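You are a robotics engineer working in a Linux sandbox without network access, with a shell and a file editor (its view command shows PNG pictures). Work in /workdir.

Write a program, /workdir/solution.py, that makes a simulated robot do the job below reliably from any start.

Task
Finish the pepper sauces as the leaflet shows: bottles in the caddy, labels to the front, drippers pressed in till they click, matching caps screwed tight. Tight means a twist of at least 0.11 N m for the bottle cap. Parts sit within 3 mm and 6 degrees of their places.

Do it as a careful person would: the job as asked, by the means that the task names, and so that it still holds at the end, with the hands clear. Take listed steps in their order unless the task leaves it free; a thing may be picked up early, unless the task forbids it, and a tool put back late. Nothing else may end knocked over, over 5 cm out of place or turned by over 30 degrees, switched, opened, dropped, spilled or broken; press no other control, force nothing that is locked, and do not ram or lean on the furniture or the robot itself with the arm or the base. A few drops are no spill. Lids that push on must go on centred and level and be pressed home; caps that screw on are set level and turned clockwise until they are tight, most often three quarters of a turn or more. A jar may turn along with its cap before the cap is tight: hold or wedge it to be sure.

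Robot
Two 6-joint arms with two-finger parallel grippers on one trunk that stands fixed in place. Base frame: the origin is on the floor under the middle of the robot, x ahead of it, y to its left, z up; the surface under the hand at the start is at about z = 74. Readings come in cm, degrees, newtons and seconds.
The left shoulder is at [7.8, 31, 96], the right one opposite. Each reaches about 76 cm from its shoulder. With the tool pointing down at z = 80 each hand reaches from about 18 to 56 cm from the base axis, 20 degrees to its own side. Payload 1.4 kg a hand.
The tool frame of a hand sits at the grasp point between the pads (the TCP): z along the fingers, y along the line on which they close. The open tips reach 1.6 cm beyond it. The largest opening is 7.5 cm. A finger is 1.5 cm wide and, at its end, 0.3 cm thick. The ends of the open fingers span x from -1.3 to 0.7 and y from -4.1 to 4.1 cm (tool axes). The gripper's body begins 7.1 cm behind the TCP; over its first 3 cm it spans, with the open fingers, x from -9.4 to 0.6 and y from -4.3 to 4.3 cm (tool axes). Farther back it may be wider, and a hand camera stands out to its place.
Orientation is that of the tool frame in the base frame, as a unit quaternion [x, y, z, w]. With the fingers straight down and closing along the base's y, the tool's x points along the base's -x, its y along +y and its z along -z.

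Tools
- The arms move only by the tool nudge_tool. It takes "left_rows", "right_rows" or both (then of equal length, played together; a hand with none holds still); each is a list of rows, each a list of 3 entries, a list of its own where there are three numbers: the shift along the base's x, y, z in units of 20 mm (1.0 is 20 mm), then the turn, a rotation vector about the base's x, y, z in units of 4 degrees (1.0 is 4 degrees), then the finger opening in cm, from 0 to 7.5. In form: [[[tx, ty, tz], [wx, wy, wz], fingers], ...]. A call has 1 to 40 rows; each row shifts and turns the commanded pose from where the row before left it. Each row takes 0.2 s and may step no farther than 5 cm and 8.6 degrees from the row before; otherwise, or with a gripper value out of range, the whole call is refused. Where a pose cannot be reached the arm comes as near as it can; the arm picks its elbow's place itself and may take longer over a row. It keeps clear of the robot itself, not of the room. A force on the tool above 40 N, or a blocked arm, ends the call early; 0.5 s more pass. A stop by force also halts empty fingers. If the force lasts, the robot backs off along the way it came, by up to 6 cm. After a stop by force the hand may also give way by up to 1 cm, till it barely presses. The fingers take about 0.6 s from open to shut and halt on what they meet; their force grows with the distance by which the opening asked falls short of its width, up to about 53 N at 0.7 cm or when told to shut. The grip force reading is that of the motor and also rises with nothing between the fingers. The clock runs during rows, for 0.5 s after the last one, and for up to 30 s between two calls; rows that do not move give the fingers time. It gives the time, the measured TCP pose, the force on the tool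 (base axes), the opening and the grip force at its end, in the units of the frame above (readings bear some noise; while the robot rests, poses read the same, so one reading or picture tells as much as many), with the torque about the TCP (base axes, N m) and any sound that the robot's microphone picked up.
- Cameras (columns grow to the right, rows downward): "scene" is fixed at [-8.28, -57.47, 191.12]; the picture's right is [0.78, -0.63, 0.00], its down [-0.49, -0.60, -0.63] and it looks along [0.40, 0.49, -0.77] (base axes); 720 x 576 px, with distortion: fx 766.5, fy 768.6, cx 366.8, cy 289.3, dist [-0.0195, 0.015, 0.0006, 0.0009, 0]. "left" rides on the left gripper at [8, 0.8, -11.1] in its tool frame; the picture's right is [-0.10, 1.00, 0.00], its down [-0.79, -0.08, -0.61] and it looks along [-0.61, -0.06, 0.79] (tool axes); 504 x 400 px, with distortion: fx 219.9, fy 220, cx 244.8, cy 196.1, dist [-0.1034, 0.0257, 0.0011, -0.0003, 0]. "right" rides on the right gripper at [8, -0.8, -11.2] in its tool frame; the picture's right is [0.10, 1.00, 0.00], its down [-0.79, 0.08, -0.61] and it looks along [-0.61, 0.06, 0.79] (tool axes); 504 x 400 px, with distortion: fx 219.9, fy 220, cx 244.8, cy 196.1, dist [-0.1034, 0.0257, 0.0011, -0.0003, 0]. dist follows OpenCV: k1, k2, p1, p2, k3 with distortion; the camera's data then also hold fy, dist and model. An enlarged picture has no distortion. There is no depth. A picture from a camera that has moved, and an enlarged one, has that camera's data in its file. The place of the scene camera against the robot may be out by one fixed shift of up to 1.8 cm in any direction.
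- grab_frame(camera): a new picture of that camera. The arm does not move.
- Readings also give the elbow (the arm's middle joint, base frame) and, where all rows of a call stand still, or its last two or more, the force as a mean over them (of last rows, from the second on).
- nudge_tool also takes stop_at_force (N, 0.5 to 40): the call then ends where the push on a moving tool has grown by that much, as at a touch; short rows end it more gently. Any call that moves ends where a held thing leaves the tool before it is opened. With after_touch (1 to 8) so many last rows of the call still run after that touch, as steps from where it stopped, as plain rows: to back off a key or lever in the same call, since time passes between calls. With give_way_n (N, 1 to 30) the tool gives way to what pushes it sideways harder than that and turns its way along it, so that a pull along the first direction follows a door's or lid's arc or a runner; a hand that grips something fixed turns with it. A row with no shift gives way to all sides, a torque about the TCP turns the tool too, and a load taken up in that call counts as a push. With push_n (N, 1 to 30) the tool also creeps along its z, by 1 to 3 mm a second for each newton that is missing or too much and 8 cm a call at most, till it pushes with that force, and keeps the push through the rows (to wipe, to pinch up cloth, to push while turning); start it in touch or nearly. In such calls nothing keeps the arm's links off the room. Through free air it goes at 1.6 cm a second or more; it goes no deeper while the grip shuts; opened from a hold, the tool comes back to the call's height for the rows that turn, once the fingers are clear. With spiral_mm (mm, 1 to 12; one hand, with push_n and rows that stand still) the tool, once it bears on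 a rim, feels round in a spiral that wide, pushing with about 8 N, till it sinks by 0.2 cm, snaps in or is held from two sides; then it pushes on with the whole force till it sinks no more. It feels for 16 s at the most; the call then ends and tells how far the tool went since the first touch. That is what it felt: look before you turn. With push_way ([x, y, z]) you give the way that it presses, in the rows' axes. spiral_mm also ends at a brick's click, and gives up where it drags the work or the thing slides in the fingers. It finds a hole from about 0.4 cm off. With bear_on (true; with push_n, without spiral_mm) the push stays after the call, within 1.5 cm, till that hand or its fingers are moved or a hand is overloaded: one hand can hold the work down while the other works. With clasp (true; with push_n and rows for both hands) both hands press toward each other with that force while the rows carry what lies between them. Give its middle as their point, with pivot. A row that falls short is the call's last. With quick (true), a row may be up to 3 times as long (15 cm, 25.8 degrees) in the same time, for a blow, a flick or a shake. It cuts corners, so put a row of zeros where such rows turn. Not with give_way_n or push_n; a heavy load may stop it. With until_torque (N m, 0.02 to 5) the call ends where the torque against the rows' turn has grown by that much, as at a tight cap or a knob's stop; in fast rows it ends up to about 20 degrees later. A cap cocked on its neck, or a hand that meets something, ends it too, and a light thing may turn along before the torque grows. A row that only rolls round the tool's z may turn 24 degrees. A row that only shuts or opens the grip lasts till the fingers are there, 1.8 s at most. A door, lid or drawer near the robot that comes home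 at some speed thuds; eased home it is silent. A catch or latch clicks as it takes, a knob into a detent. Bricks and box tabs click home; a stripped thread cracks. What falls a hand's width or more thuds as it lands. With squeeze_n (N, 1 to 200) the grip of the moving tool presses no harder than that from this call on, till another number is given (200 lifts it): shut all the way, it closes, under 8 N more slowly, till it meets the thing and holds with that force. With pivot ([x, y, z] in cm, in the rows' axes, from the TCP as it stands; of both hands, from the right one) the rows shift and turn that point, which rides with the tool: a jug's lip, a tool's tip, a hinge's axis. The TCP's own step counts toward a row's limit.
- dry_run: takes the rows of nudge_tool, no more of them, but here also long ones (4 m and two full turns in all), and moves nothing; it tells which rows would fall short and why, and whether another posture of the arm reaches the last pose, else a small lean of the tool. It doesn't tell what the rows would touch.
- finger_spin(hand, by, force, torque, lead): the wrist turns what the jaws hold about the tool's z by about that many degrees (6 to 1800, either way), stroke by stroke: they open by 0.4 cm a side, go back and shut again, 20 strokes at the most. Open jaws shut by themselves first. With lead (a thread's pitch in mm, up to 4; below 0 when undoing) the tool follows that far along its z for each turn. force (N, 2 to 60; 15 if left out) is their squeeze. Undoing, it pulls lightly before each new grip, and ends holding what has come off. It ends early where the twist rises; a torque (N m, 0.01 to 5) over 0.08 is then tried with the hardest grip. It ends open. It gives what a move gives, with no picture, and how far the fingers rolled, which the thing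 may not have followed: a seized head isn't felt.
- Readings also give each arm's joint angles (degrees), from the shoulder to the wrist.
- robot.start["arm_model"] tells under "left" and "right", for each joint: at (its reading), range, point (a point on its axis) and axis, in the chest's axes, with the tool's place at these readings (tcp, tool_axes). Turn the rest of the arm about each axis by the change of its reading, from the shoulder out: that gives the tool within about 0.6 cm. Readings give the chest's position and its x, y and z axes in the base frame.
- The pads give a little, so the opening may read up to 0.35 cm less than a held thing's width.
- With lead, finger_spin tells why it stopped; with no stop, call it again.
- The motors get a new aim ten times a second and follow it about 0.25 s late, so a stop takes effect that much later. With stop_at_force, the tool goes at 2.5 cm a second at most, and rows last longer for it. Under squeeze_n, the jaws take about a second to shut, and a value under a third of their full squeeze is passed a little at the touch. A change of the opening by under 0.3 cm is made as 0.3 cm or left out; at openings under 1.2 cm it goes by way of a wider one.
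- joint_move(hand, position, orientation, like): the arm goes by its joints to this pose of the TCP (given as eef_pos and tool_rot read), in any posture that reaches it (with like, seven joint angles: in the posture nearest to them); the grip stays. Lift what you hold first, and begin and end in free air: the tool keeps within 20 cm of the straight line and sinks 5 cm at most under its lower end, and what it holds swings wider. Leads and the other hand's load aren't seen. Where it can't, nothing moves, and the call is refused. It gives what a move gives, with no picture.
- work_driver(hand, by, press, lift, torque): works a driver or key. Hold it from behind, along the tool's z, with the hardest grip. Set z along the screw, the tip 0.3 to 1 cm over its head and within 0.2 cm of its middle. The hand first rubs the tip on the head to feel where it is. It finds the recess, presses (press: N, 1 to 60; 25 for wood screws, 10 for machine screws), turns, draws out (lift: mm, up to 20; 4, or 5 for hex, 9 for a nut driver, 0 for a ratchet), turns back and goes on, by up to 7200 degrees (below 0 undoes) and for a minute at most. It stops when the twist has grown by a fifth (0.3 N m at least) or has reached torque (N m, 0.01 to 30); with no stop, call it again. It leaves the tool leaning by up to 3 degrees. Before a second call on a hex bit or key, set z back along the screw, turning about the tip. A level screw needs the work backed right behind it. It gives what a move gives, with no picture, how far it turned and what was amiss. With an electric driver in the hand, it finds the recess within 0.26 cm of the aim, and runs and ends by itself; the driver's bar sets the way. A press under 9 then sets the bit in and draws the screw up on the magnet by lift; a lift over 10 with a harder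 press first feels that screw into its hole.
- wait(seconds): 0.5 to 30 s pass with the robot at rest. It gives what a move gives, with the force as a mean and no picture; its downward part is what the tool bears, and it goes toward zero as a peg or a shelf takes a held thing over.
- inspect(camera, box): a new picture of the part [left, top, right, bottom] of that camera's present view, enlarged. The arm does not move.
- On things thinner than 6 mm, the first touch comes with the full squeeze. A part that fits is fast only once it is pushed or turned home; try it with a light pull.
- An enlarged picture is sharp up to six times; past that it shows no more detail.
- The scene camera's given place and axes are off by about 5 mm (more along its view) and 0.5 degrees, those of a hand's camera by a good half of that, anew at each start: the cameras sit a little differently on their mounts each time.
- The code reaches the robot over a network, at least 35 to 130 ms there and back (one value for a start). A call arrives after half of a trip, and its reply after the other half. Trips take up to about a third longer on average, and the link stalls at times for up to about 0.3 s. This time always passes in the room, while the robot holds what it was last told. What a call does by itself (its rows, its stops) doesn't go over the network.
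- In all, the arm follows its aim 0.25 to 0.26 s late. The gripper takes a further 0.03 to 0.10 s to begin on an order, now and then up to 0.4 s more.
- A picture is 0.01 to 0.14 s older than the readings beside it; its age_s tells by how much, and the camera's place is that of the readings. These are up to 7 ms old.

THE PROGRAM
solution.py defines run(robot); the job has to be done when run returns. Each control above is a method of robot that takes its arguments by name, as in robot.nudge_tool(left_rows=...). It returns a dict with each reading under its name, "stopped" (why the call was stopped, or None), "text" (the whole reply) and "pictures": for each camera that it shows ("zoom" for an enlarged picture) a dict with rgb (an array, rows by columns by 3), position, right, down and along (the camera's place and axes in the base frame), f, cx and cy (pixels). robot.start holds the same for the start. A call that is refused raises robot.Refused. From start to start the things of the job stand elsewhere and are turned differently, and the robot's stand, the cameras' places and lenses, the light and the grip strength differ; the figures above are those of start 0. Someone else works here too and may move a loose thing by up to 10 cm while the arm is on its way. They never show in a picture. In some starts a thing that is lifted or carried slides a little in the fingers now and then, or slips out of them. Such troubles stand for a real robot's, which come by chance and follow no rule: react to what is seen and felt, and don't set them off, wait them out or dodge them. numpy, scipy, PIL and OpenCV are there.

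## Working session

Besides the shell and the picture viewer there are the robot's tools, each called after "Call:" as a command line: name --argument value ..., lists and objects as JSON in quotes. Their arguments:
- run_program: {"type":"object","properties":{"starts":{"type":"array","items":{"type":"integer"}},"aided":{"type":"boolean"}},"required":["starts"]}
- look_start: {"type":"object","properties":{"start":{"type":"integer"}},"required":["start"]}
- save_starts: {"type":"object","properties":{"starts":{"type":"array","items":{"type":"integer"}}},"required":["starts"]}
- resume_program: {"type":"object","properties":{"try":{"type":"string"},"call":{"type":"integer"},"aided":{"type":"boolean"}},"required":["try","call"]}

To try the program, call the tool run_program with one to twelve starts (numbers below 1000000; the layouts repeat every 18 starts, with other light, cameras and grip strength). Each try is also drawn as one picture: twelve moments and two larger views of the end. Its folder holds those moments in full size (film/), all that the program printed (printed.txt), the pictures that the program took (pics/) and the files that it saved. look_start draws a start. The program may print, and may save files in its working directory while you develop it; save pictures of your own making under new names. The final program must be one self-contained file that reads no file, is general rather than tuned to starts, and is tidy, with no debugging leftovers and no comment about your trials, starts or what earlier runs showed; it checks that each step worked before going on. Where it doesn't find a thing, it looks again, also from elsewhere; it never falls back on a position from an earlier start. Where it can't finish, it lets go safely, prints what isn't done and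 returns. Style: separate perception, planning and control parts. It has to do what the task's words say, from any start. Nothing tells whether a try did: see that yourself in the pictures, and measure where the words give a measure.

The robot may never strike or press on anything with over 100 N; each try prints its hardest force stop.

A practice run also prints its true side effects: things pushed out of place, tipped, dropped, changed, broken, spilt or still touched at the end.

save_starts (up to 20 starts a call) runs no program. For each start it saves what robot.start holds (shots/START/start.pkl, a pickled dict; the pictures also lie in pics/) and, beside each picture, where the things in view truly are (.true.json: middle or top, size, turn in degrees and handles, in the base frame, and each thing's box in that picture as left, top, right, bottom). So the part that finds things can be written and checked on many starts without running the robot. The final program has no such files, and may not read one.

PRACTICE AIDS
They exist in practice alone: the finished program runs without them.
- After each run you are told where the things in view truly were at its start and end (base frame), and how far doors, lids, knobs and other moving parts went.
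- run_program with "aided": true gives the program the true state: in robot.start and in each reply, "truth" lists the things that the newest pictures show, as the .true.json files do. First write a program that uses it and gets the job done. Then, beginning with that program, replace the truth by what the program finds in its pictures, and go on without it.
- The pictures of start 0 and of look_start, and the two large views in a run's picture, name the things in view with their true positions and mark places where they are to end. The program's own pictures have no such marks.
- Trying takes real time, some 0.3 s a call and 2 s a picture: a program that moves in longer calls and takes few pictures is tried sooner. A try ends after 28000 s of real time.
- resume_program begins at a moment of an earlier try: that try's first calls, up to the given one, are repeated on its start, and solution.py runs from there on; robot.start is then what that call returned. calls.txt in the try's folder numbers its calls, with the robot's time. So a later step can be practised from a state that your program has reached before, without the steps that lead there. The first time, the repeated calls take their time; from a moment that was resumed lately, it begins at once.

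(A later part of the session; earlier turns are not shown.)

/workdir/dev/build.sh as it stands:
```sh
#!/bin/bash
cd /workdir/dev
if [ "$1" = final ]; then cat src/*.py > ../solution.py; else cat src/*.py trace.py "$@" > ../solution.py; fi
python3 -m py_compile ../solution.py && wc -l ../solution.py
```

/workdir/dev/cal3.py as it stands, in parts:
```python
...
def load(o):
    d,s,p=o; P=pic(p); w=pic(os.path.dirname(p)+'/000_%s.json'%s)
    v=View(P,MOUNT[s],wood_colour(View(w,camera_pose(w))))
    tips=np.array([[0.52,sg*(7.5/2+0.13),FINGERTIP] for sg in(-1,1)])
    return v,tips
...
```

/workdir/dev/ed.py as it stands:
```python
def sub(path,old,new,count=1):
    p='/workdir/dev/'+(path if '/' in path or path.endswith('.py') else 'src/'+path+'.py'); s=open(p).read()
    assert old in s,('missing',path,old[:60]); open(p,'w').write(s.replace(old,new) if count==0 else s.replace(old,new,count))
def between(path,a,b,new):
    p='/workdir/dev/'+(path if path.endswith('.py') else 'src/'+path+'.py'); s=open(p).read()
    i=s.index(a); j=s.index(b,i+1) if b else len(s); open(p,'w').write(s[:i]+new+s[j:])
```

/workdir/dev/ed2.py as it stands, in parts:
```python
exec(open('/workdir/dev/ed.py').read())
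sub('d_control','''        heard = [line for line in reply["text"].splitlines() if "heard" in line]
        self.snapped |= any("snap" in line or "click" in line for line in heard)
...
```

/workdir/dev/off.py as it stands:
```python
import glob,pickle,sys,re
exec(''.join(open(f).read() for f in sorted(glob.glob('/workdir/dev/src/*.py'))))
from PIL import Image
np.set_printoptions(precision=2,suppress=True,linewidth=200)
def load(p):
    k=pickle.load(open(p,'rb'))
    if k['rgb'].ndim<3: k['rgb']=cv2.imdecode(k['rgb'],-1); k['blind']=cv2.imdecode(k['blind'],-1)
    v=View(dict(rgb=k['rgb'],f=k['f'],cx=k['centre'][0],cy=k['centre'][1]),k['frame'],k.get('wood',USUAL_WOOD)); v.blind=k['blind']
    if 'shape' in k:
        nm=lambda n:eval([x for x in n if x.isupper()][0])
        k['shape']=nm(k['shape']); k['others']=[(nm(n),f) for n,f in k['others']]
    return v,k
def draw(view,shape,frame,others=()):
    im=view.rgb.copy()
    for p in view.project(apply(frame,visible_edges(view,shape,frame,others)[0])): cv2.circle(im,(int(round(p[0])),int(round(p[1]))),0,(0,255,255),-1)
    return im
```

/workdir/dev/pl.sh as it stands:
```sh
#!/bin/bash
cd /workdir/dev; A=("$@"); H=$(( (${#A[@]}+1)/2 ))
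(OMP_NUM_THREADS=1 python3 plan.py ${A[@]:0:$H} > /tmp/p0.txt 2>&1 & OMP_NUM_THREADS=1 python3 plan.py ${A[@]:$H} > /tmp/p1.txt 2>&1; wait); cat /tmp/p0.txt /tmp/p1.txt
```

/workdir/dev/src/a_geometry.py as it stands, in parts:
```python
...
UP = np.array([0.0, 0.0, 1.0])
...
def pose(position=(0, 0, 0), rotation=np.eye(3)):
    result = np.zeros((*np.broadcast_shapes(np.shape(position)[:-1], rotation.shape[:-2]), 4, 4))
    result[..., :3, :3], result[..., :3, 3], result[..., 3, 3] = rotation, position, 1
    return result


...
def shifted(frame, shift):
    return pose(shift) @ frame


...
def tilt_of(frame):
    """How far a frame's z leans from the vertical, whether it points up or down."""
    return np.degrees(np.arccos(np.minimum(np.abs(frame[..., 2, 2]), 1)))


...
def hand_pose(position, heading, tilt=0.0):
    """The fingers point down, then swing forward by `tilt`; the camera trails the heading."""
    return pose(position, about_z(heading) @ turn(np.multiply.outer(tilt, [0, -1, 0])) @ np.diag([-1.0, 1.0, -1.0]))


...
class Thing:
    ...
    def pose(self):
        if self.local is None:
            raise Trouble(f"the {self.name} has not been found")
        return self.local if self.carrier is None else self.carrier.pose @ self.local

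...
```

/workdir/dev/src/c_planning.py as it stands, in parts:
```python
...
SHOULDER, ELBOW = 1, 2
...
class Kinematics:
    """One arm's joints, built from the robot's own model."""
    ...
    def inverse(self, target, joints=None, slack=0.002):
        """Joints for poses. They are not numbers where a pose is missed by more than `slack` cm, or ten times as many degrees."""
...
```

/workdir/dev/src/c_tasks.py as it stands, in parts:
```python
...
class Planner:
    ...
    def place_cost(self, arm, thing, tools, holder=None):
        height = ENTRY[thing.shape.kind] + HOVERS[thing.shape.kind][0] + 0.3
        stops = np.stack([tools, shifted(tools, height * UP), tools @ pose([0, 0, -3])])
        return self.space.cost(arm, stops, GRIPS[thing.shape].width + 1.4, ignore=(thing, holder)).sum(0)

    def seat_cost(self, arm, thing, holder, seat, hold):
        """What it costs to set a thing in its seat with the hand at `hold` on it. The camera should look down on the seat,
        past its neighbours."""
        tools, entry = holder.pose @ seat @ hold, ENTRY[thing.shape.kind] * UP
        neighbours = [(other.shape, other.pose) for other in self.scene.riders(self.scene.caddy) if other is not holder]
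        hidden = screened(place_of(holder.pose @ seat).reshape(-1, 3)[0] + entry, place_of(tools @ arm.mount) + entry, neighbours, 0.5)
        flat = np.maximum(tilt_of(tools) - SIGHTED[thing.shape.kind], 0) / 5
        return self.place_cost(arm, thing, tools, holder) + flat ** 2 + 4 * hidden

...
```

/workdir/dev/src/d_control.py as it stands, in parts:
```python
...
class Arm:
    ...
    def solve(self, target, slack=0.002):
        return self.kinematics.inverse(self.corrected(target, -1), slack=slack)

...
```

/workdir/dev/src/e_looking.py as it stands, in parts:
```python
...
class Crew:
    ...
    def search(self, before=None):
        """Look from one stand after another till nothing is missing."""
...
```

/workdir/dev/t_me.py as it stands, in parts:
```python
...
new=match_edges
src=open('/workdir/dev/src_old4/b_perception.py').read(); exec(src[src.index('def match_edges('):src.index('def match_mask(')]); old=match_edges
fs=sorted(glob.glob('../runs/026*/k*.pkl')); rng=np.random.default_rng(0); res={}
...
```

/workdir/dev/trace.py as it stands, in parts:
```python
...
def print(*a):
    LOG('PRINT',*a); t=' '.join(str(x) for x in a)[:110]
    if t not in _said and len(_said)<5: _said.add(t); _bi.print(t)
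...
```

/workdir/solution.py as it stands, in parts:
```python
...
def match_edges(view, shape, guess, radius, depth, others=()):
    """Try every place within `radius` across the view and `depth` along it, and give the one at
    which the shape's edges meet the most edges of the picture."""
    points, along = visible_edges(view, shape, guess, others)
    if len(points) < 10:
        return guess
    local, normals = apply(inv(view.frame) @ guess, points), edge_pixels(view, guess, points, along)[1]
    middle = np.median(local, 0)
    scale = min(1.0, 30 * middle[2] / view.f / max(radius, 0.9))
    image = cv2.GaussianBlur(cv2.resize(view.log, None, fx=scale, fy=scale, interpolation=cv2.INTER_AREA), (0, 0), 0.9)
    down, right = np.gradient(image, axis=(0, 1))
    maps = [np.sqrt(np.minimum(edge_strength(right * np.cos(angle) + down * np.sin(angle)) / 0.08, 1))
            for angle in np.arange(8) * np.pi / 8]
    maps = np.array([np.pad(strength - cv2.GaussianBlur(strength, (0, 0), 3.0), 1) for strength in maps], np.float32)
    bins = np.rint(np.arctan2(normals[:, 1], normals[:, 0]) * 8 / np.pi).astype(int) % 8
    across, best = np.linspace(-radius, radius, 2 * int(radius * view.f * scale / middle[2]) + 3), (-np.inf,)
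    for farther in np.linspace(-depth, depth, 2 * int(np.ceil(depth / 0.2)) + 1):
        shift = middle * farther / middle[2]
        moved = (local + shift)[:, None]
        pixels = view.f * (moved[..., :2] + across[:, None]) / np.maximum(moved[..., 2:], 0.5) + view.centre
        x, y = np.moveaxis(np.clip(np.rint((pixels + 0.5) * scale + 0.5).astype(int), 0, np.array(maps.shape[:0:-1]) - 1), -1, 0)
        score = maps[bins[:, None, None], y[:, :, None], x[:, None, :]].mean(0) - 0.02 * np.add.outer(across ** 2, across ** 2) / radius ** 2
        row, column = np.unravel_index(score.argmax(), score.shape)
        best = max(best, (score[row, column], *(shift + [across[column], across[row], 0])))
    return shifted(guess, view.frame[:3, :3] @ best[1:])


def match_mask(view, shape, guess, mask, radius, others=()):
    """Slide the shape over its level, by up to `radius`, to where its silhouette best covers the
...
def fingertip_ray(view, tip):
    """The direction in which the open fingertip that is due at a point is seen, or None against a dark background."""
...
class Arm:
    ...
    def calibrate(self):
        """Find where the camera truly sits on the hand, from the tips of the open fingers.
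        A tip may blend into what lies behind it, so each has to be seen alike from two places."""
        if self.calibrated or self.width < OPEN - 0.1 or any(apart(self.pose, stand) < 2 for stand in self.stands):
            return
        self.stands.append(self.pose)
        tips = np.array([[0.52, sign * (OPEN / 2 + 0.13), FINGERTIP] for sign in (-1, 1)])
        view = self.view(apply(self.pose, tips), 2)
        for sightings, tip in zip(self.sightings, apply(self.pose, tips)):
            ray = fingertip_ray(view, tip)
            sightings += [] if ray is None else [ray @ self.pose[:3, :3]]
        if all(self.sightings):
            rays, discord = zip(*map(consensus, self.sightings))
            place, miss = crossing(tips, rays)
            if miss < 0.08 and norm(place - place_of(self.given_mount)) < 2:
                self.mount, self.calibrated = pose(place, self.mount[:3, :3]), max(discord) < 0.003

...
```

```bash
cd /workdir/dev; cat plan.py | head -80; python3 - <<'E'
import pickle,glob
f=sorted(glob.glob('/workdir/shots/*/start.pkl'))[0]
s=pickle.load(open(f,'rb')); print(s['arm_model']['left']['range'], s['arm_model']['left']['at'])
E
```

```text
# offline: run the job's logic with a perfect arm and perfect perception
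import sys,time,os
exec(open('/workdir/dev/off.py').read())
LAY=pickle.load(open('/workdir/dev/lay.pkl','rb'))
EDGE=pickle.load(open('/workdir/dev/edge.pkl','rb'))
LAY[11].append(dict(name='bottle cap',centre=[45,-32,75.7],yaw=0))
class Ref(Exception): pass
class Rob:
    Refused=Ref
    def __init__(s,n): s.start=pickle.load(open('/workdir/shots/%d/start.pkl'%n,'rb'))
def setj(a,j): a.joints=np.array(j); a.read=a.kinematics.forward(a.joints)[0]
def follow(a,path,free=True,**o):
    setj(a,path[-1]); N['moves']+=1; N['rows']+=len(path); return True
def jog(a,step,free=True,**o): setj(a,a.joints+step); return True
def sweep(a,tools,idle=None,limit=np.inf):
    a.run(tools); tight=False
    if idle is not None: N['turn']+=4*len(tools); tight=N['turn']>720
    if tight: N['turn']=0
    return [len(tools)-1],[0.3*tight]
def grip(a,opening,squeeze=None):
    a.opening=a.width=float(opening)
    if opening==0: a.width=N['want']
    return a.width
Arm.follow,Arm.jog,Arm.sweep,Arm.grip=follow,jog,sweep,grip
def press(a,p): a.snapped=True; return True
def sink(a,d,p):
    for _ in range(4): setj(a,a.joints+a.dip(d/4,p))
Arm.press,Arm.sink=press,sink; Arm.push=lambda a,T:a.run(T)
class V: eye=np.zeros(3)
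Arm.relax=lambda a:None; Arm.view=lambda a,*x:V; Arm.calibrate=lambda a:True
def measure(c,arm,thing,*a,**k):
    if thing.shape is BOTTLE and thing is N.get('fallen'): thing.faces[0]=1
    for r in c.scene.things:
        if r.seated and r.base is thing: r.local=r.seat
    return True
Crew.measure=measure; Crew.close_up=lambda *a,**k:True
def wrapf(cls,name,pre=None,post=None):
    f=getattr(cls,name)
    def g(s,*a,**k):
        if pre: pre(s,*a,**k)
        r=f(s,*a,**k)
        if post: post(s,r,*a,**k)
        return r
    setattr(cls,name,g)
def pre_app(s,arm,thing,grip,grasp):
    N['want']=grip.width; T=thing.pose@grasp
    if thing.shape.lean: N['log'].append('[L%d]'%thing.shape.lean)
    N['log'].append('%s%s t%.0f w%.0f r%.0f'%(arm.side[0].upper(),''.join(w[0] for w in thing.name.split()),tilt_of(T),arm.kinematics.twist(T),arm.kinematics.distance(place_of(T))) if thing.shape is not DRIPPER else arm.side[0].upper()+'d t%.0f'%tilt_of(T))
wrapf(Job,'approach',pre_app)
def pre_down(s,*a):
    N['log'].append('DOWN')
    if N['log'].count('DOWN')>12: raise RuntimeError('loop')
wrapf(Job,'put_down',pre_down)
wrapf(Planner,'stopover',None,lambda s,r,*a:(r[0].lean or r[2]) and N['log'].append('L%d-%.0f'%(r[0].lean,r[2])))
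if os.environ.get('V'):
    wrapf(Planner,'stopover',None,lambda s,r,arm,h=None,seat=None:_p('stop',arm.side,arm.load.name,'L%d'%r[0].lean,place_of(r[1]),yaw_of(r[1]),r[2]))
    wrapf(Planner,'grasp',None,lambda s,r,t,h,seat,*a:_p('grasp',t.name,place_of(t.pose),r and (r[0],r[1].side,tilt_of(t.pose@r[2])),[s.onward_cost(a,t,h,seat).ravel()[:8] for a in s.arms]))
    wrapf(Planner,'seating',None,lambda s,r,a,h,seat,p:_p('seating',a.side,r is not None,p,'at',place_of(h.pose)))
wrapf(Job,'slide',None,lambda s,r,T:N['log'].append('SLIDE>%.0f,%.0f,%.0f s%.1f'%(*place_of(T)[:2],yaw_of(T),s.planner.strain(T)) if r else '-'))
def post_st(s,r,cap): N['want']=2.9; N['log'].append(r and '%s%.0ft%d'%(r[0].side[0],r[2][0]-r[2][-1],r[1]) or 'NOSTROKE')
wrapf(Planner,'stroke',None,post_st)
wrapf(Planner,'way_back',None,lambda s,r,A,T,tol,ig:tol==0.45 or N['log'].append(r and 'PUSH%s%d>%.2f'%(r[0].side[0],len(r[3]),misfit(s.scene.caddy.pose@r[3][-1],T)) or 'NOPUSH'))
def survey(c):
    sc=c.scene; L=N['lay']; g=lambda n:[t for t in L if n in t['name']]
    P=lambda t:upright(t['centre'],t['yaw'])
    sc.caddy.put(P(g('caddy')[0])); sc.caddy.faces[0]=1
    for col,t in zip(COLOURS,g('sauce bottle')): sc.bottles[col].put(P(t)); sc.bottles[col].faces[0]=1
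    for col,t in zip(COLOURS,g('cap')): sc.caps[col].put(P(t))
    d=[t for t in L if t['name']=='dripper']; sc.rest.put(upright(np.mean([t['centre'] for t in d],0),d[0]['yaw']))
    c.space.taken=np.zeros((0,3))
    N['log'].append('s%.1f'%c.planner.strain(sc.caddy.pose)); sc.near_edge=min(min(apply(t.pose,t.shape.foot)[:,0].min() for t in sc.loose())-1,EDGE[n%18]+3)
    c.space.taken=c.space.occupied(); c.space.fence()
    if os.environ.get('F'):
        r=np.random.default_rng(n); lies=[l for k in LIES for l in LIES[k][1:]]; lie=lies[int(os.environ['F']) if os.environ['F']!='r' else r.integers(len(lies))]
        th=[t for t in sc.things if t.shape is lie.kind][r.integers(3)]; th.forget(); th.shape=lie
        for _ in range(500):
            T=lie.resting([r.uniform(sc.near_edge+5,c.space.taken[:,0].max()-2),r.uniform(-25,25)],r.uniform(0,360))
            if sc.gap(lie,T[None])[0]>3: break
        th.put(T); N['log'].append('FALLEN %s L%d %.0f,%.0f y%.0f'%(th.name,lie.lean,*place_of(T)[:2],yaw_of(T))); N['fallen']=th
    for a in c.arms: c.travel(a,a.parking)
[[-148.0, 173.0], [-88.0, 118.0], [0.0, 0.0], [2.0, 175.0], [-88.0, 88.0], [2.0, 178.0], [-118.0, 118.0]] [-28.84, 6.52, 0.0, 100.79, 73.02, 90.43, -28.35]
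```

```bash
cd /workdir/dev; cat off.py | head -20; cat > an15.py <<'E'
exec(open('/workdir/dev/off.py').read())
import re,glob
st=pickle.load(open(sorted(glob.glob('/workdir/shots/*/start.pkl'))[0],'rb'))
chest=pose(st["chest position"],np.array(st["chest axes"]).T)
K={s[0]:Kinematics(st['arm_model'][s],chest) for s in('left','right')}
rows=[]
for f in sorted(glob.glob('/workdir/runs/04[0-6]_*/log.txt')):
    L=open(f).read().split('\n'); i=0
    for i,l in enumerate(L):
        m=re.match(r'\[(\d+) \d+\] insert (\w)\w+ (.*)',l)
        if not m: continue
        side=m[2]; c0=int(m[1]); T=None; kind=None; ent=[]; end=None;hov=0
        for l2 in L[i+1:]:
            mm=re.search(r'travel %s \[(.*?)\] h(\S+) t(\S+)'%side,l2)
            if mm and T is None and kind is None: T=hand_pose(np.array(mm[1].split(),float),float(mm[2]),float(mm[3]))
            mm=re.search(r'HOVER (\w+ ?\w*) h',l2)
            if mm: kind=mm[1].split()[-1]; hov+=1
            mm=re.search(r'ENTERED .*(True|False)',l2)
            if mm: ent.append(mm[1]=='True')
            if (ent and ent[-1]) or 'RECOVER' in l2 or 'PRESS' in l2: end=int(re.match(r'\[(\d+)',l2)[1]); bad='RECOVER' in l2; break
        if T is None or kind is None or end is None: continue
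        j=K[side].inverse(T[None],slack=0.5)[0]
        rows.append((kind,j[2],tilt_of(T),end-c0,len(ent),bad,hov,f.split('/')[3]))
for kind in('bottle','dripper','cap'):
    print(kind)
    for lo,hi in((0,25),(25,32),(32,40),(40,50),(50,65),(65,80),(80,180)):
        r=[x for x in rows if x[0]==kind and lo<=x[1]<hi]
        if r: print('  elbow',lo,hi,'n',len(r),'calls %.0f'%np.mean([x[3] for x in r]),'first entry %.2f'%np.mean([x[4]<=1 and not x[5] for x in r]),'bad',sum(x[5] for x in r),'tilt %.0f'%np.mean([x[2] for x in r]))
for x in rows:
    if x[5] or x[4]>1: print(x[0],'%.0f t%.0f'%x[1:3],*x[3:])
E
python3 an15.py
```

```text
import glob,pickle,sys,re
exec(''.join(open(f).read() for f in sorted(glob.glob('/workdir/dev/src/*.py'))))
from PIL import Image
np.set_printoptions(precision=2,suppress=True,linewidth=200)
def load(p):
    k=pickle.load(open(p,'rb'))
    if k['rgb'].ndim<3: k['rgb']=cv2.imdecode(k['rgb'],-1); k['blind']=cv2.imdecode(k['blind'],-1)
    v=View(dict(rgb=k['rgb'],f=k['f'],cx=k['centre'][0],cy=k['centre'][1]),k['frame'],k.get('wood',USUAL_WOOD)); v.blind=k['blind']
    if 'shape' in k:
        nm=lambda n:eval([x for x in n if x.isupper()][0])
        k['shape']=nm(k['shape']); k['others']=[(nm(n),f) for n,f in k['others']]
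    return v,k
def draw(view,shape,frame,others=()):
    im=view.rgb.copy()
    for p in view.project(apply(frame,visible_edges(view,shape,frame,others)[0])): cv2.circle(im,(int(round(p[0])),int(round(p[1]))),0,(0,255,255),-1)
    return im
bottle
  elbow 32 40 n 4 calls 22 first entry 0.75 bad 1 tilt 20
  elbow 40 50 n 8 calls 25 first entry 1.00 bad 0 tilt 22
  elbow 50 65 n 27 calls 26 first entry 1.00 bad 0 tilt 18
  elbow 65 80 n 41 calls 24 first entry 1.00 bad 0 tilt 14
  elbow 80 180 n 49 calls 22 first entry 1.00 bad 0 tilt 19
dripper
  elbow 0 25 n 9 calls 44 first entry 0.67 bad 2 tilt 14
  elbow 25 32 n 1 calls 22 first entry 1.00 bad 0 tilt 12
  elbow 32 40 n 7 calls 22 first entry 0.86 bad 0 tilt 12
  elbow 40 50 n 21 calls 20 first entry 1.00 bad 0 tilt 9
  elbow 50 65 n 46 calls 18 first entry 0.98 bad 0 tilt 5
  elbow 65 80 n 27 calls 21 first entry 0.96 bad 1 tilt 2
  elbow 80 180 n 21 calls 22 first entry 0.90 bad 1 tilt 3
cap
  elbow 25 32 n 1 calls 26 first entry 1.00 bad 0 tilt 20
  elbow 32 40 n 6 calls 22 first entry 1.00 bad 0 tilt 15
  elbow 40 50 n 6 calls 22 first entry 1.00 bad 0 tilt 16
  elbow 50 65 n 17 calls 19 first entry 1.00 bad 0 tilt 13
  elbow 65 80 n 12 calls 18 first entry 1.00 bad 0 tilt 16
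  elbow 80 180 n 18 calls 21 first entry 0.94 bad 0 tilt 26
cap 112 t38 55 2 False 6 040_start144
dripper 53 t12 30 2 False 4 040_start148
dripper 80 t0 75 4 True 6 040_start148
dripper 81 t1 60 4 True 7 040_start148
dripper 82 t1 62 4 False 6 040_start148
bottle 34 t25 5 0 True 1 040_start149
dripper 14 t12 81 3 False 8 041_start158
dripper 39 t18 34 2 False 4 045_start172
dripper 12 t12 36 1 True 3 046_start169
dripper 14 t18 116 5 True 9 046_start176
```

```bash
cd /workdir/dev; sed -n '/\] set_dripper red/,/put_down/p' ../runs/046_start169/log.txt | head -44 | cut -c1-210; grep -n "slide_grip\|strain" ../runs/046_start169/log.txt ../runs/046_start176/log.txt ../runs/041_start158/log.txt| cut -c1-200
```

```text
[365 718] set_dripper red
[365 720]     grasp 2.5 right [ 39.8 -17.8  77.4] h108 t12
[365 723]     grasp 2.5 right [ 39.8 -17.8  77.4] h108 t12
[365 723] pick right dripper 
[367 730]     travel r [ 40.2 -19.   83.3] h108 t12 miss [0.25 0.04 0.35]
[368 731]   v134 examine r dripper rest r3.0 sc 0.99 sh 1.00 n 111 at [ 39.9  -22.8   74.19] moved [-0.11 -0.16  0.25] yaw 92.6 tilt 0.3 err [ 1.3  3.1 -2.   0.2 -0.2 -0.1]
[370 733]   v135 examine r dripper rest r0.6 sc 1.00 sh 1.00 n 120 at [ 39.86 -22.54  74.13] moved [-0.07  0.24 -0.04] yaw 93.1 tilt 0.4 err [ 1.3  3.1 -2.1  0.2 -0.2 -0.1]
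[371 733]   v136 close dripper  True sh 0.95 n 256 moved [-0.18  0.32 -0.41] turn [0.5 0.5 0. ] tilt 0.7 local [5.33 0.17 1.19]
[373 735]   v137 close dripper  True sh 0.97 n 267 moved [-0.02  0.02 -0.01] turn [0.1 0.  0. ] tilt 0.8 local [5.34 0.19 1.18]
[377 740]   v138 close dripper  True sh 0.97 n 266 moved [-0.02  0.01 -0.02] turn [-0.   0.1  0. ] tilt 0.9 local [5.36 0.2  1.16]
[380 745]     grip (0, 30) -> 1.83 at [ 39.6 -17.5  77.3] h109 t13
[382 748]   v139 close dripper held True sh 0.94 n 207 moved [ 0.03  0.07 -0.04] turn [-0.2  1.  -0.1] tilt 1.9 local [0.13 0.05 2.07]
[382 748] insert right red bottle 
[383 755]     travel r [42.9  5.  92.2] h44 t12 miss [-0.17 -0.05 -0.32]
[384 758]   v140 examine r caddy r3.0 sc 1.00 sh 0.92 n 311 at [38.47  0.27 74.21] moved [-0.64  1.42  0.18] yaw 58.0 tilt 0.3 err [ 1.3  3.  -2.2  0.2 -0.2 -0.2]
[384 758]     read_faces [  0.   -11.89]
[392 772]   v141 close dripper held True sh 0.95 n 145 moved [ 0.01  0.01 -0.  ] turn [-0.2 -0.1  0. ] tilt 0.6 local [0.12 0.05 2.08]
[392 772]   v142 close red bottle  True sh 0.91 n 258 moved [0.18 0.23 0.19] turn [ 0.1  0.1 -0.1] tilt 0.2 local [ 7.79 -0.03  1.19]
[392 772]     HOVER dripper h1.80 False calls 8 at entry [-0.37 -0.04] z 1.85 tilt 0.6
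[404 796]   v143 close dripper held True sh 0.95 n 159 moved [0.01 0.02 0.12] turn [ 1.2 -1.5 -0.1] tilt 1.5 local [0.08 0.05 1.97]
[404 796]   v144 close red bottle  True sh 0.89 n 263 moved [ 0.2  -0.09 -0.05] turn [ 0.1 -0.1  0.2] tilt 0.2 local [ 7.82 -0.25  1.14]
[404 796]     HOVER dripper h0.90 False calls 12 at entry [0.   0.17] z 0.80 tilt 1.5
[414 811]     settle missed [-0.13  0.01  0.01 -0.27  1.29  0.  ]
[415 812]   v145 close dripper held True sh 0.94 n 160 moved [-0.   -0.01  0.02] turn [-0.3  0.   0.1] tilt 1.2 local [0.08 0.05 1.95]
[415 812]   v146 close red bottle  True sh 0.87 n 247 moved [0.18 0.23 0.14] turn [0.2 0.  0.3] tilt 0.4 local [ 8.11 -0.29  1.28]
[415 812]     HOVER dripper h0.45 False calls 11 at entry [-0.17 -0.11] z 0.32 tilt 1.2
[418 816]     reply stopped in row 5 (right hand): the arm was blocked; the commanded pose [] force [-0.7 -0.5 -0.2] width 1.82
[418 816]     ENTERED dripper False [0.93 0.91 3.82] tilt 6.3
[418 817] PRINT Starting over: the right arm was stopped: stopped in row 5 (right hand): the arm was blocked; the commanded pose is now the measured one
[418 817] RECOVER the right arm was stopped: stopped in row 5 (right hand): the arm was blocked; the commanded pose is now the measured one ['attempt:2302', 'set_dripper:2198', 'insert:2131', '<genexpr>:2131', 
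[420 819] set_dripper red
[420 819] put_down right red bottle 
../runs/046_start169/log.txt:70:[49 79]     slide_grip to [38.5  -1.36 74.16] 58 strain 2.2 left [45.4 -5.3 77.8] h-72 t20
../runs/046_start176/log.txt:69:[46 83]     slide_grip to [41.64  3.34 74.12] 113 strain 3.0 left [49.4  6.  77.7] h33 t20
../runs/041_start158/log.txt:66:[46 110]     slide_grip to [40.74  5.64 74.15] 110 strain 4.5 left [48.4  6.8 77.7] h30 t20
```

```bash
cd /workdir/dev; cp -r src src_old15; ./pl.sh 0 1 2 3 4 5 6 7 8 9 10 11 12 13 14 15 16 17 > /tmp/before.txt; python3 - <<'E'
exec(open('/workdir/dev/ed.py').read())
sub('c_tasks','''        """What it costs to set a thing in its seat with the hand at `hold` on it. The camera should look down on the seat,
        past its neighbours."""''','''        """What it costs to set a thing in its seat with the hand at `hold` on it. The camera should look down on the seat,
        past its neighbours, and the elbow should have some bend to spare."""''')
sub('c_tasks','''        return self.place_cost(arm, thing, tools, holder) + flat ** 2 + 4 * hidden''','''        stretched = np.fmax(45 - arm.solve(shifted(tools, entry + UP))[..., ELBOW], 0) / 8
        return self.place_cost(arm, thing, tools, holder) + flat ** 2 + stretched ** 2 + 4 * hidden''')
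E
./pl.sh 0 1 2 3 4 5 6 7 8 9 10 11 12 13 14 15 16 17 > /tmp/after.txt; diff <(sed 's/ [0-9]*s\b//' /tmp/before.txt) <(sed 's/ [0-9]*s\b//' /tmp/after.txt) | cut -c1-420; tail -3 /tmp/after.txt | cut -c1-400
```

```text
Still running in the background as job /tmp/bash_jobs.1000/4fad2ad9d852 (pid 21068).
```

```bash
cat /tmp/bash_jobs.1000/4fad2ad9d852/stdout /tmp/bash_jobs.1000/4fad2ad9d852/stderr; echo; cut -c1-330 /tmp/after.txt
```

```text
12c12
< 11 OK s21.3|Rc t20 w-63 r53|SLIDE>40,-9,-104 s0.7|Rrb t15 w-20 r47|Lyb t15 w-36 r38|Lgb t15 w-34 r45|Rd t0|Rd t6|Rd t0|Rrc t10 w-12 r39|r132t0|Rgc t10 w-11 r48|r132t10|Ryc t30 w-9 r54|r132t0|PUSHr4>2.08|PUSHl11>0.38 []
---
> 11 OK s21.3|Rc t20 w-63 r53|SLIDE>40,-9,-104 s0.7|Rrb t15 w-20 r47|Lyb t25 w-36 r38|Lgb t15 w-34 r45|Rd t0|Rd t6|Rd t0|Rrc t10 w-12 r39|r132t0|Rgc t10 w-11 r48|r132t10|Ryc t30 w-9 r54|r132t0|PUSHr4>2.08|PUSHl11>0.38 []
14c14
< 13 OK s4.3|Lc t20 w20 r41|SLIDE>39,-0,-95 s1.8|Lrb t15 w-60 r27|Lyb t7 w30 r39|Lgb t15 w-44 r40|Rd t0|Rd t12|Rd t0|Rgc t20 w-28 r38|l132t0|Rrc t10 w-97 r47|r132t0|Ryc t40 w19 r54|DOWN|Ryc t10 w-89 r41|r132t0 []
---
> 13 OK s4.3|Lc t20 w20 r41|SLIDE>39,-0,-95 s1.8|Lrb t15 w-60 r27|Lyb t7 w30 r39|Lgb t15 w-44 r40|Rd t0|Rd t18|Rd t0|Rgc t20 w-28 r38|l132t0|Rrc t10 w-97 r47|r132t0|Ryc t40 w19 r54|DOWN|Ryc t10 w-89 r41|r132t0 []
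15 OK 32s s4.1|Lgb t15 w-70 r28|Lrb t15 w-47 r36|Lyb t15 w-7 r39|Ld t0*3|Rgc t20 w-95 r34|l132t0|Lrc t20 w-16 r56|l132t10|Lyc t0 w-106 r49|l132t0 []
16 OK 42s s0.0|Lrb t15 w-56 r23|Lyb t15 w15 r38|DOWN|Lyb t15 w92 r29|Lgb t15 w-26 r41|DOWN|Lgb t15 w98 r29|Rd t0*3|Rrc t10 w-93 r32|r132t0|Rgc t30 w-1 r45|l132t0|Ryc t30 w-11 r46|r132t0 []
17 OK 32s s5.3|Lc t20 w67 r50|SLIDE>44,-5,-72 s1.4|Lrb t35 w-63 r28|Lyb t15 w33 r33|DOWN|Lyb t15 w31 r31|Lgb t15 w-59 r51|Rd t0*2|Rd t12|Ryc t10 w-28 r44|r132t10|Rrc t10 w-106 r49|r132t0|Rgc t30 w-4 r52|l132t10 []
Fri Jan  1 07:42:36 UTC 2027

0 OK 36s s44.1|Lc t20 w-30 r55|SLIDE>43,1,-83 s3.8|Lrb t25 w50 r33|Lyb t25 w-5 r50|Lgb t25 w9 r56|Rd t18|Rd t0|Rd t12|Rgc t20 w-85 r46|l132t0|Ryc t20 w-26 r50|l132t10|Rrc t40 w-12 r63|DOWN|Rrc t10 w-102 r43|r132t0|PUSHr7>2.50|PUSHl15>0.51 []
1 OK 38s s19.4|Rc t20 w-11 r54|SLIDE>41,-6,-77 s0.7|Lyb t15 w41 r43|Lrb t15 w23 r48|DOWN|Rrb t25 w4 r54|Lgb t25 w-45 r55|Rd t0*3|Rrc t10 w29 r49|r132t0|Rgc t30 w-43 r58|l132t0|Ryc t40 w2 r62|DOWN|Ryc t10 w-29 r40|r132t0|PUSHr15>0.23 []
2 OK 30s s6.1|Lc t20 w40 r44|SLIDE>44,0,-72 s3.4|Rrb t25 w54 r52|Lyb t15 w-17 r31|Lgb t15 w-6 r49|Ld t18|Rd t0|Rd t12|Rgc t20 w-84 r33|l132t0|Rrc t30 w-10 r51|r132t10|Ryc t30 w-11 r54|r132t10 []
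3 OK 33s s6.7|Lc t20 w44 r37|SLIDE>40,5,-66 s2.9|Lrb t15 w-64 r28|Lyb t7 w-72 r37|Lgb t15 w-102 r43|Ld t18|Rd t12|Rd t0|Rrc t10 w48 r43|r132t10|Rgc t30 w-2 r46|l132t0|Ryc t20 w-15 r49|l132t0 []
4 OK 37s s0.2|Lyb t15 w96 r17|Lrb t15 w-32 r37|Lgb t25 w-69 r37|Rd t12|Rd t0*2|Rrc t0 w-107 r31|r132t0|Rgc t10 w-95 r32|l132t0|Ryc t30 w-13 r38|l132t0 []
5 OK 38s s35.0|Rc t20 w-52 r51|SLIDE>41,-3,-67 s0.3|Lyb t15 w21 r46|Lrb t15 w-79 r46|DOWN|Lrb t25 w-86 r37|Lgb t25 w-54 r52|Rd t0*3|Rgc t10 w-98 r38|l132t0|Rrc t10 w-76 r50|r132t0|Ryc t30 w-8 r57|r132t0|PUSHl16>0.25 []
6 OK 33s s1.6|Lrb t15 w36 r24|Lyb t7 w-64 r32|Lgb t25 w-28 r45|Rd t18|Rd t0*2|Ryc t10 w81 r28|l132t0|Rrc t10 w-94 r33|r132t10|Rgc t30 w6 r35|l132t0 []
7 OK 31s s24.6|Lc t20 w-25 r53|SLIDE>41,1,62 s5.7|Lrb t15 w64 r36|Lgb t25 w13 r50|Lyb t15 w-13 r51|Rd t0|Rd t24|Rd t12|Rgc t10 w-97 r50|r132t0|Ryc t20 w-8 r54|l132t10|Rrc t30 w-11 r55|l132t0|PUSHr4>2.19|PUSHl13>0.30 []
8 OK 33s s17.5|Rc t20 w-43 r51|SLIDE>43,-6,-81 s1.1|Rrb t25 w65 r51|Lyb t15 w-15 r50|DOWN|Lyb t15 w81 r37|Lgb t15 w16 r52|Rd t0*2|Rd t12|Rgc t20 w-79 r45|l132t10|Ryc t10 w8 r51|r132t0|Rrc t30 w-1 r61|r132t0|PUSHr4>1.77|PUSHl10>0.47 []
9 OK 27s s4.0|Rrb t15 w-59 r43|Lgb t15 w37 r39|Lyb t25 w-41 r49|Rd t0*3|Ryc t10 w6 r41|r132t10|Rgc t10 w-86 r42|r132t10|Rrc t30 w5 r48|r132t10 []
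10 OK 32s s3.1|Lrb t15 w-4 r34|Lyb t15 w-7 r36|Lgb t15 w-45 r45|Rd t0|Rd t18|Rd t0|Ryc t10 w-68 r40|l132t0|Rgc t20 w-87 r41|l132t0|Rrc t30 w-8 r51|r132t0 []
11 OK 27s s21.3|Rc t20 w-63 r53|SLIDE>40,-9,-104 s0.7|Rrb t15 w-20 r47|Lyb t25 w-36 r38|Lgb t15 w-34 r45|Rd t0|Rd t6|Rd t0|Rrc t10 w-12 r39|r132t0|Rgc t10 w-11 r48|r132t10|Ryc t30 w-9 r54|r132t0|PUSHr4>2.08|PUSHl11>0.38 []
12 OK 32s s12.0|Lc t20 w10 r53|SLIDE>42,-5,-87 s1.3|Rrb t15 w75 r48|Lgb t15 w-72 r44|Lyb t15 w70 r44|Rd t0*2|Rd t12|Ryc t10 w-8 r36|r132t0|Rgc t20 w-34 r40|l132t10|Rrc t10 w-99 r44|r132t0|PUSHl7>0.35 []
13 OK 39s s4.3|Lc t20 w20 r41|SLIDE>39,-0,-95 s1.8|Lrb t15 w-60 r27|Lyb t7 w30 r39|Lgb t15 w-44 r40|Rd t0|Rd t18|Rd t0|Rgc t20 w-28 r38|l132t0|Rrc t10 w-97 r47|r132t0|Ryc t40 w19 r54|DOWN|Ryc t10 w-89 r41|r132t0 []
14 OK 42s s14.8|Lc t20 w59 r43|SLIDE>40,3,-56 s1.4|Lrb t15 w-77 r33|Lyb t15 w-33 r35|Lgb t15 w-8 r53|Rd t12*2|Rd t0|Ryc t20 w-10 r53|l132t0|Rgc t20 w-68 r53|l132t0|Rrc t40 w-4 r64|DOWN|Rrc t10 w-16 r33|r132t10|PUSHl11>0.12 []
15 OK 32s s4.1|Lgb t15 w-70 r28|Lrb t15 w-47 r36|Lyb t15 w-7 r39|Ld t0*3|Rgc t20 w-95 r34|l132t0|Lrc t20 w-16 r56|l132t10|Lyc t0 w-106 r49|l132t0 []
16 OK 42s s0.0|Lrb t15 w-56 r23|Lyb t15 w15 r38|DOWN|Lyb t15 w92 r29|Lgb t15 w-26 r41|DOWN|Lgb t15 w98 r29|Rd t0*3|Rrc t10 w-93 r32|r132t0|Rgc t30 w-1 r45|l132t0|Ryc t30 w-11 r46|r132t0 []
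17 OK 32s s5.3|Lc t20 w67 r50|SLIDE>44,-5,-72 s1.4|Lrb t35 w-63 r28|Lyb t15 w33 r33|DOWN|Lyb t15 w31 r31|Lgb t15 w-59 r51|Rd t0*2|Rd t12|Ryc t10 w-28 r44|r132t10|Rrc t10 w-106 r49|r132t0|Rgc t30 w-4 r52|l132t10 []
```

```bash
cd /workdir/dev; ./build.sh final; python3 - <<'E'
import ast,re,collections
s=open('/workdir/solution.py').read(); t=ast.parse(s)
used=collections.Counter()
for n in ast.walk(t):
    if isinstance(n,ast.Name) and isinstance(n.ctx,ast.Load): used[n.id]+=1
    if isinstance(n,ast.Attribute) and isinstance(n.ctx,ast.Load): used[n.attr]+=1
for n in ast.walk(t):
    if isinstance(n,(ast.FunctionDef,ast.ClassDef)) and not used[n.name] and not n.name.startswith('__'): print('unused def',n.name)
    if isinstance(n,ast.Attribute) and isinstance(n.ctx,ast.Store) and not used[n.attr]: print('unused attr',n.attr,n.lineno)
    if isinstance(n,ast.Name) and isinstance(n.ctx,ast.Store) and not used[n.id] and n.id!='_': print('unused name',n.id,n.lineno)
    if isinstance(n,(ast.Import,ast.ImportFrom)):
        for a in n.names:
            if not used[a.asname or a.name]: print('unused import',a.name)
    if isinstance(n,ast.FunctionDef):
        loc={x.id for x in ast.walk(n) if isinstance(x,ast.Name) and isinstance(x.ctx,ast.Load)}
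        for a in n.args.args:
            if a.arg not in loc and a.arg!='self': print('unused arg',n.name,a.arg)
        for x in ast.walk(n):
            if isinstance(x,ast.Name) and isinstance(x.ctx,ast.Store) and x.id not in loc and x.id!='_': print('unused local',n.name,x.id)
print(max(map(len,s.split('\n'))),sum(len(l)>140 for l in s.split('\n')))
print([l for l in s.split('\n') if re.search(r'open\(|truth|pickle|start \d|trial|print\(|sleep',l)])
E
grep -n "#" /workdir/solution.py | cut -c1-200; sed -n '/^def match_pockets/,/^def share_of/p' /workdir/solution.py
```

```text
2345 ../solution.py
unused local calibrate sightings
unused local calibrate sightings
141 1
['        trials = [match_mask(view, shape, guess @ spun(yaw), mask, radius, self.around(thing, guess)) for yaw in yaws]', '        fits = [fitted(frame, mask) for frame, score in sorted(trials, key=lambda trial: -trial[1])[:3] if score > 0.1]', '                print("Starting over:", trouble)', '    print("Not done: " + "; ".join(undone) if undone else "The pepper sauces are finished.")']
16:# ======================================================================================
17:# Geometry: poses and the shapes of the parts and of the hand
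18:# ======================================================================================
22:COLOURS = ("green", "yellow", "red")    # left to right, as on the leaflet and the caddy's strip
25:CAP_LOOSE, CAP_TIGHT = BOTTLE_TOP - 0.65, BOTTLE_TOP - 1.25     # where a cap's rim stands on its bottle
26:PLUG, FLANGE, SPOUT = 0.81, 0.93, 1.75  # a dripper's frame lies on the underside of its flange
245:# The ways in which a part can come to lie on the table, the upright one first.
273:        self.faces = np.zeros(360 // (shape.period or 360))     # evidence for each side being the front
274:        self.astray = False         # whether it has got away, and so may lie any way up
276:        self.clicked = False        # whether a dripper has been heard to go home
277:        self.turned = 0.0           # how far a cap has been screwed on
278:        self.doubt = 0.0            # how far off its place may be
279:        self.sought = 0             # how many searches for it have come to nothing
324:# ======================================================================================
325:# Perception: colour masks, coarse matching and edge fitting of the known shapes
326:# ======================================================================================
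421:        return (a > -0.17) & (a < 0.08) & (b > -0.35) & (b < 0.15)      # paper, in any light
810:        # A bottle's long edges look the same however far it has slid, so its colour has to tell.
883:# ======================================================================================
884:# Planning: what the arms can reach, and ways that keep clear of things
885:# ======================================================================================
887:JOINTS = [0, 1, 3, 4, 5, 6]     # the arm model lists a seventh joint, which is fixed
889:SPILL = 30.0                    # how far an open bottle may lean
973:        self.failed = []        # hand poses at which something did not come off
1125:# How far above its seat a thing begins to go in, and how far above that it halts for a picture.
1128:SIGHTED = {BOTTLE: 27, DRIPPER: 15, CAP: 24}    # at a greater tilt of the hand, the camera judges the entry badly
1129:DETOUR = {BOTTLE: 7, DRIPPER: 11, CAP: 7}       # the cost of a stopover on the table, where a dripper stands none too firmly
1130:RIGHTING = {BOTTLE: 12, DRIPPER: 12, CAP: 24}   # a part that is set down leaning by up to this much settles by itself
1133:# Two fingertips against a side of the caddy, too low to tip it, steer it along a gentle arc. A push is given
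1134:# by the way that the fingers face and the turn for each cm.
1138:STANDOFF = pose([-2, 0, -6])    # from where the fingers come in to push
1304:        headings = slice(None if lie.period else 1)     # a round thing can be taken from any side, however it was set down
1400:# ======================================================================================
1401:# Control: moving the soft arms, and their cameras
1402:# ======================================================================================
1404:FRICTION = np.array([0.4, 1.0, 0.85, 0.62, 0.5, 0.52])  # degrees that an aim leads before a joint follows
1405:SLIP = np.array([0.15, 0.25, 0.3, 0.2, 0.18, 0.2])      # how unevenly it follows then
1406:STIFFNESS = np.array([80, 80, 80, 10, 10, 10])          # N m for each radian that a joint yields
1429:    # ---- readings ----
1441:        self.twist = reply[side + "_torque"][2]     # N m against a turn that is clockwise from above
1493:    # ---- pictures ----
1533:    # ---- moves ----
1711:          ((26, 8, 102), 30, 15), ((32, 32, 104), 20, 20))      # for the left hand: place, heading and tilt
1723:    # ---- getting about ----
1748:    # ---- measuring ----
1797:    # ---- searching ----
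1890:# ======================================================================================
1891:# The job: handling the parts, step by step
1892:# ======================================================================================
1894:TIGHT = 0.2         # N m beyond what the arm's own friction reads: nearly twice what the task asks for
1895:COCKED, RUN_IN = 200, 630       # a cap that resists before the first of these turns is cocked; by the second it is due to
1903:        self.home = self.bench = None       # where the caddy stood at first, and where it is worked on
1905:    # ---- taking and leaving ----
2030:    # ---- the caddy ----
2088:    # ---- the three steps of the leaflet ----
2202:                if arm.snapped or self.has_entered(dripper, bottle, seat):     # pulling at it now might lift the bottle
2219:                if self.has_entered(cap, bottle, seat):    # its thread may have caught
2250:            cap.put(start, cap.carrier)     # the readings' error turns with the wrist, so the cap seems to move along a stroke
2270:    # ---- seeing it through ----
2280:        if arm.load is not None and arm.load.shape is BOTTLE:     # it may be in a pocket
def match_pockets(view, guess, others):
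    """Slide the caddy lengthwise to where its pockets cover the dark stretches of its top."""
    top = grid(np.arange(-14, 14, 0.1), (-1.5, 0, 1.5), [CADDY_TOP])
    light, seen = view.lookup(view.tint[..., 2], apply(guess, top))[0], view.in_sight(apply(guess, top), others)
    best = (0.5, guess)
    for shift in np.arange(-3, 3, 0.1):
        used, wood = seen & (np.abs(top[:, 0] - shift) < 11.5), np.abs(wrap(top[:, 0] - shift, POCKET_PITCH)) > 2.15
        if min((used & wood).sum(), (used & ~wood).sum()) > 45:
            best = max(best, (np.corrcoef(light[used], wood[used])[0, 1], guess @ pose([shift, 0, 0])), key=lambda match: match[0])
    return best[1]


def fingertip_ray(view, tip):
    """The direction in which the open fingertip that is due at a point is seen, or None against a dark background."""
    half = int(view.f * 0.07)
    left, top = np.rint(view.project(tip) - half).astype(int)
    light = view.tint[max(top, 0):top + 2 * half, max(left, 0):left + 2 * half, 2]
    if light.shape != (2 * half, 2 * half):
        return None
    dark, bright = np.percentile(light[-half // 2:], 8), np.median(light[:half])
    level = np.log((np.exp(dark) + np.exp(bright)) / 2)
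    _, labels, stats, _ = cv2.connectedComponentsWithStats((light < min(level, dark + 0.6)).astype(np.uint8))
    finger = np.bincount(labels[-1], minlength=2)[1:].argmax() + 1
    if bright - dark < 0.7 or finger >= len(stats) or stats[finger, cv2.CC_STAT_TOP] < 3:
        return None
    rows, columns = np.nonzero(labels == finger)
    apex = rows <= rows.min() + view.f * 0.004
    ray = view.ray([left + columns[apex].mean(), top + rows.min() - 0.5])
    return ray / norm(ray) if np.ptp(columns[apex]) < view.f * 0.025 else None


def consensus(rays):
    """The mean of the two directions that agree best, and how far they differ; the only one, with no such proof."""
    pairs = [((a + b) / 2, norm(a - b)) for a, b in itertools.combinations(rays, 2)]
    return min(pairs, key=lambda pair: pair[1], default=(rays[0], np.inf))


def crossing(points, rays):
    """Where the lines through some points along some directions come nearest, and by how much they miss it."""
    across = [np.eye(3) - np.outer(ray, ray) / (ray @ ray) for ray in rays]
    middle = np.linalg.solve(sum(across), sum(matrix @ point for matrix, point in zip(across, points)))
    return middle, norm(across[0] @ (middle - points[0]))


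def seeds(view, thing, known):
    """Places at which the picture shows a large enough patch of the thing's colour with table round it,
    and none of the known things."""
    mask, wood = np.uint8(view.mask(thing.colour) & (view.blind == 0)), view.mask("wood")
    for other in known:
        if other.colour == thing.colour:
            mask[cv2.dilate(view.silhouette(other.shape, other.pose), np.ones((5, 5))) > 0] = 0
    mask = cv2.morphologyEx(cv2.morphologyEx(mask, cv2.MORPH_OPEN, np.ones((2, 2))), cv2.MORPH_CLOSE, np.ones((5, 5)))
    count, labels, stats, middles = cv2.connectedComponentsWithStats(mask)
    found = []
    for label in range(1, count):
        frame = thing.shape.resting(view.on_level(middles[label], TABLE + (thing.shape.middle - thing.shape.bottom)[2]))
        area = stats[label, cv2.CC_STAT_AREA]
        if area > 15 and 15 < frame[0, 3] < 80 and abs(frame[1, 3]) < 65:
            share = area / max(view.silhouette(thing.shape, frame, glass=0).sum(), 1)
            near, far = (cv2.dilate(np.uint8(labels == label), np.ones((size, size))) for size in (5, 13))
            if 0.2 < share < 3 and wood[far > near].mean() > 0.25:
                found.append((abs(np.log(share / 0.8)), frame))
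    return [frame for _, frame in sorted(found, key=lambda seed: seed[0])[:3]]


def share_of(view, mask, points, others=()):
```

```bash
cd /workdir/dev; awk 'length>140{print FILENAME": "$0}' src/*.py; python3 - <<'E'
exec(open('/workdir/dev/ed.py').read())
sub('d_control','''            ray = fingertip_ray(view, tip)
            sightings += [] if ray is None else [ray @ self.pose[:3, :3]]''','''            if (ray := fingertip_ray(view, tip)) is not None:
                sightings.append(ray @ self.pose[:3, :3])''')
sub('b_scene','''        trials = [match_mask(''','''        matches = [match_mask(''')
sub('b_scene','''sorted(trials, key=lambda trial: -trial[1])''','''sorted(matches, key=lambda match: -match[1])''')
sub('b_perception','''        score = maps[bins[:, None, None], y[:, :, None], x[:, None, :]].mean(0) - 0.02 * np.add.outer(across ** 2, across ** 2) / radius ** 2
''','''        score = maps[bins[:, None, None], y[:, :, None], x[:, None, :]].mean(0)
        score = score - 0.02 * np.add.outer(across ** 2, across ** 2) / radius ** 2
''')
E
./build.sh final; cp ../solution.py final_v1.py; awk 'length>140' ../solution.py
```

```text
src/b_perception.py:         score = maps[bins[:, None, None], y[:, :, None], x[:, None, :]].mean(0) - 0.02 * np.add.outer(across ** 2, across ** 2) / radius ** 2
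2346 ../solution.py
```

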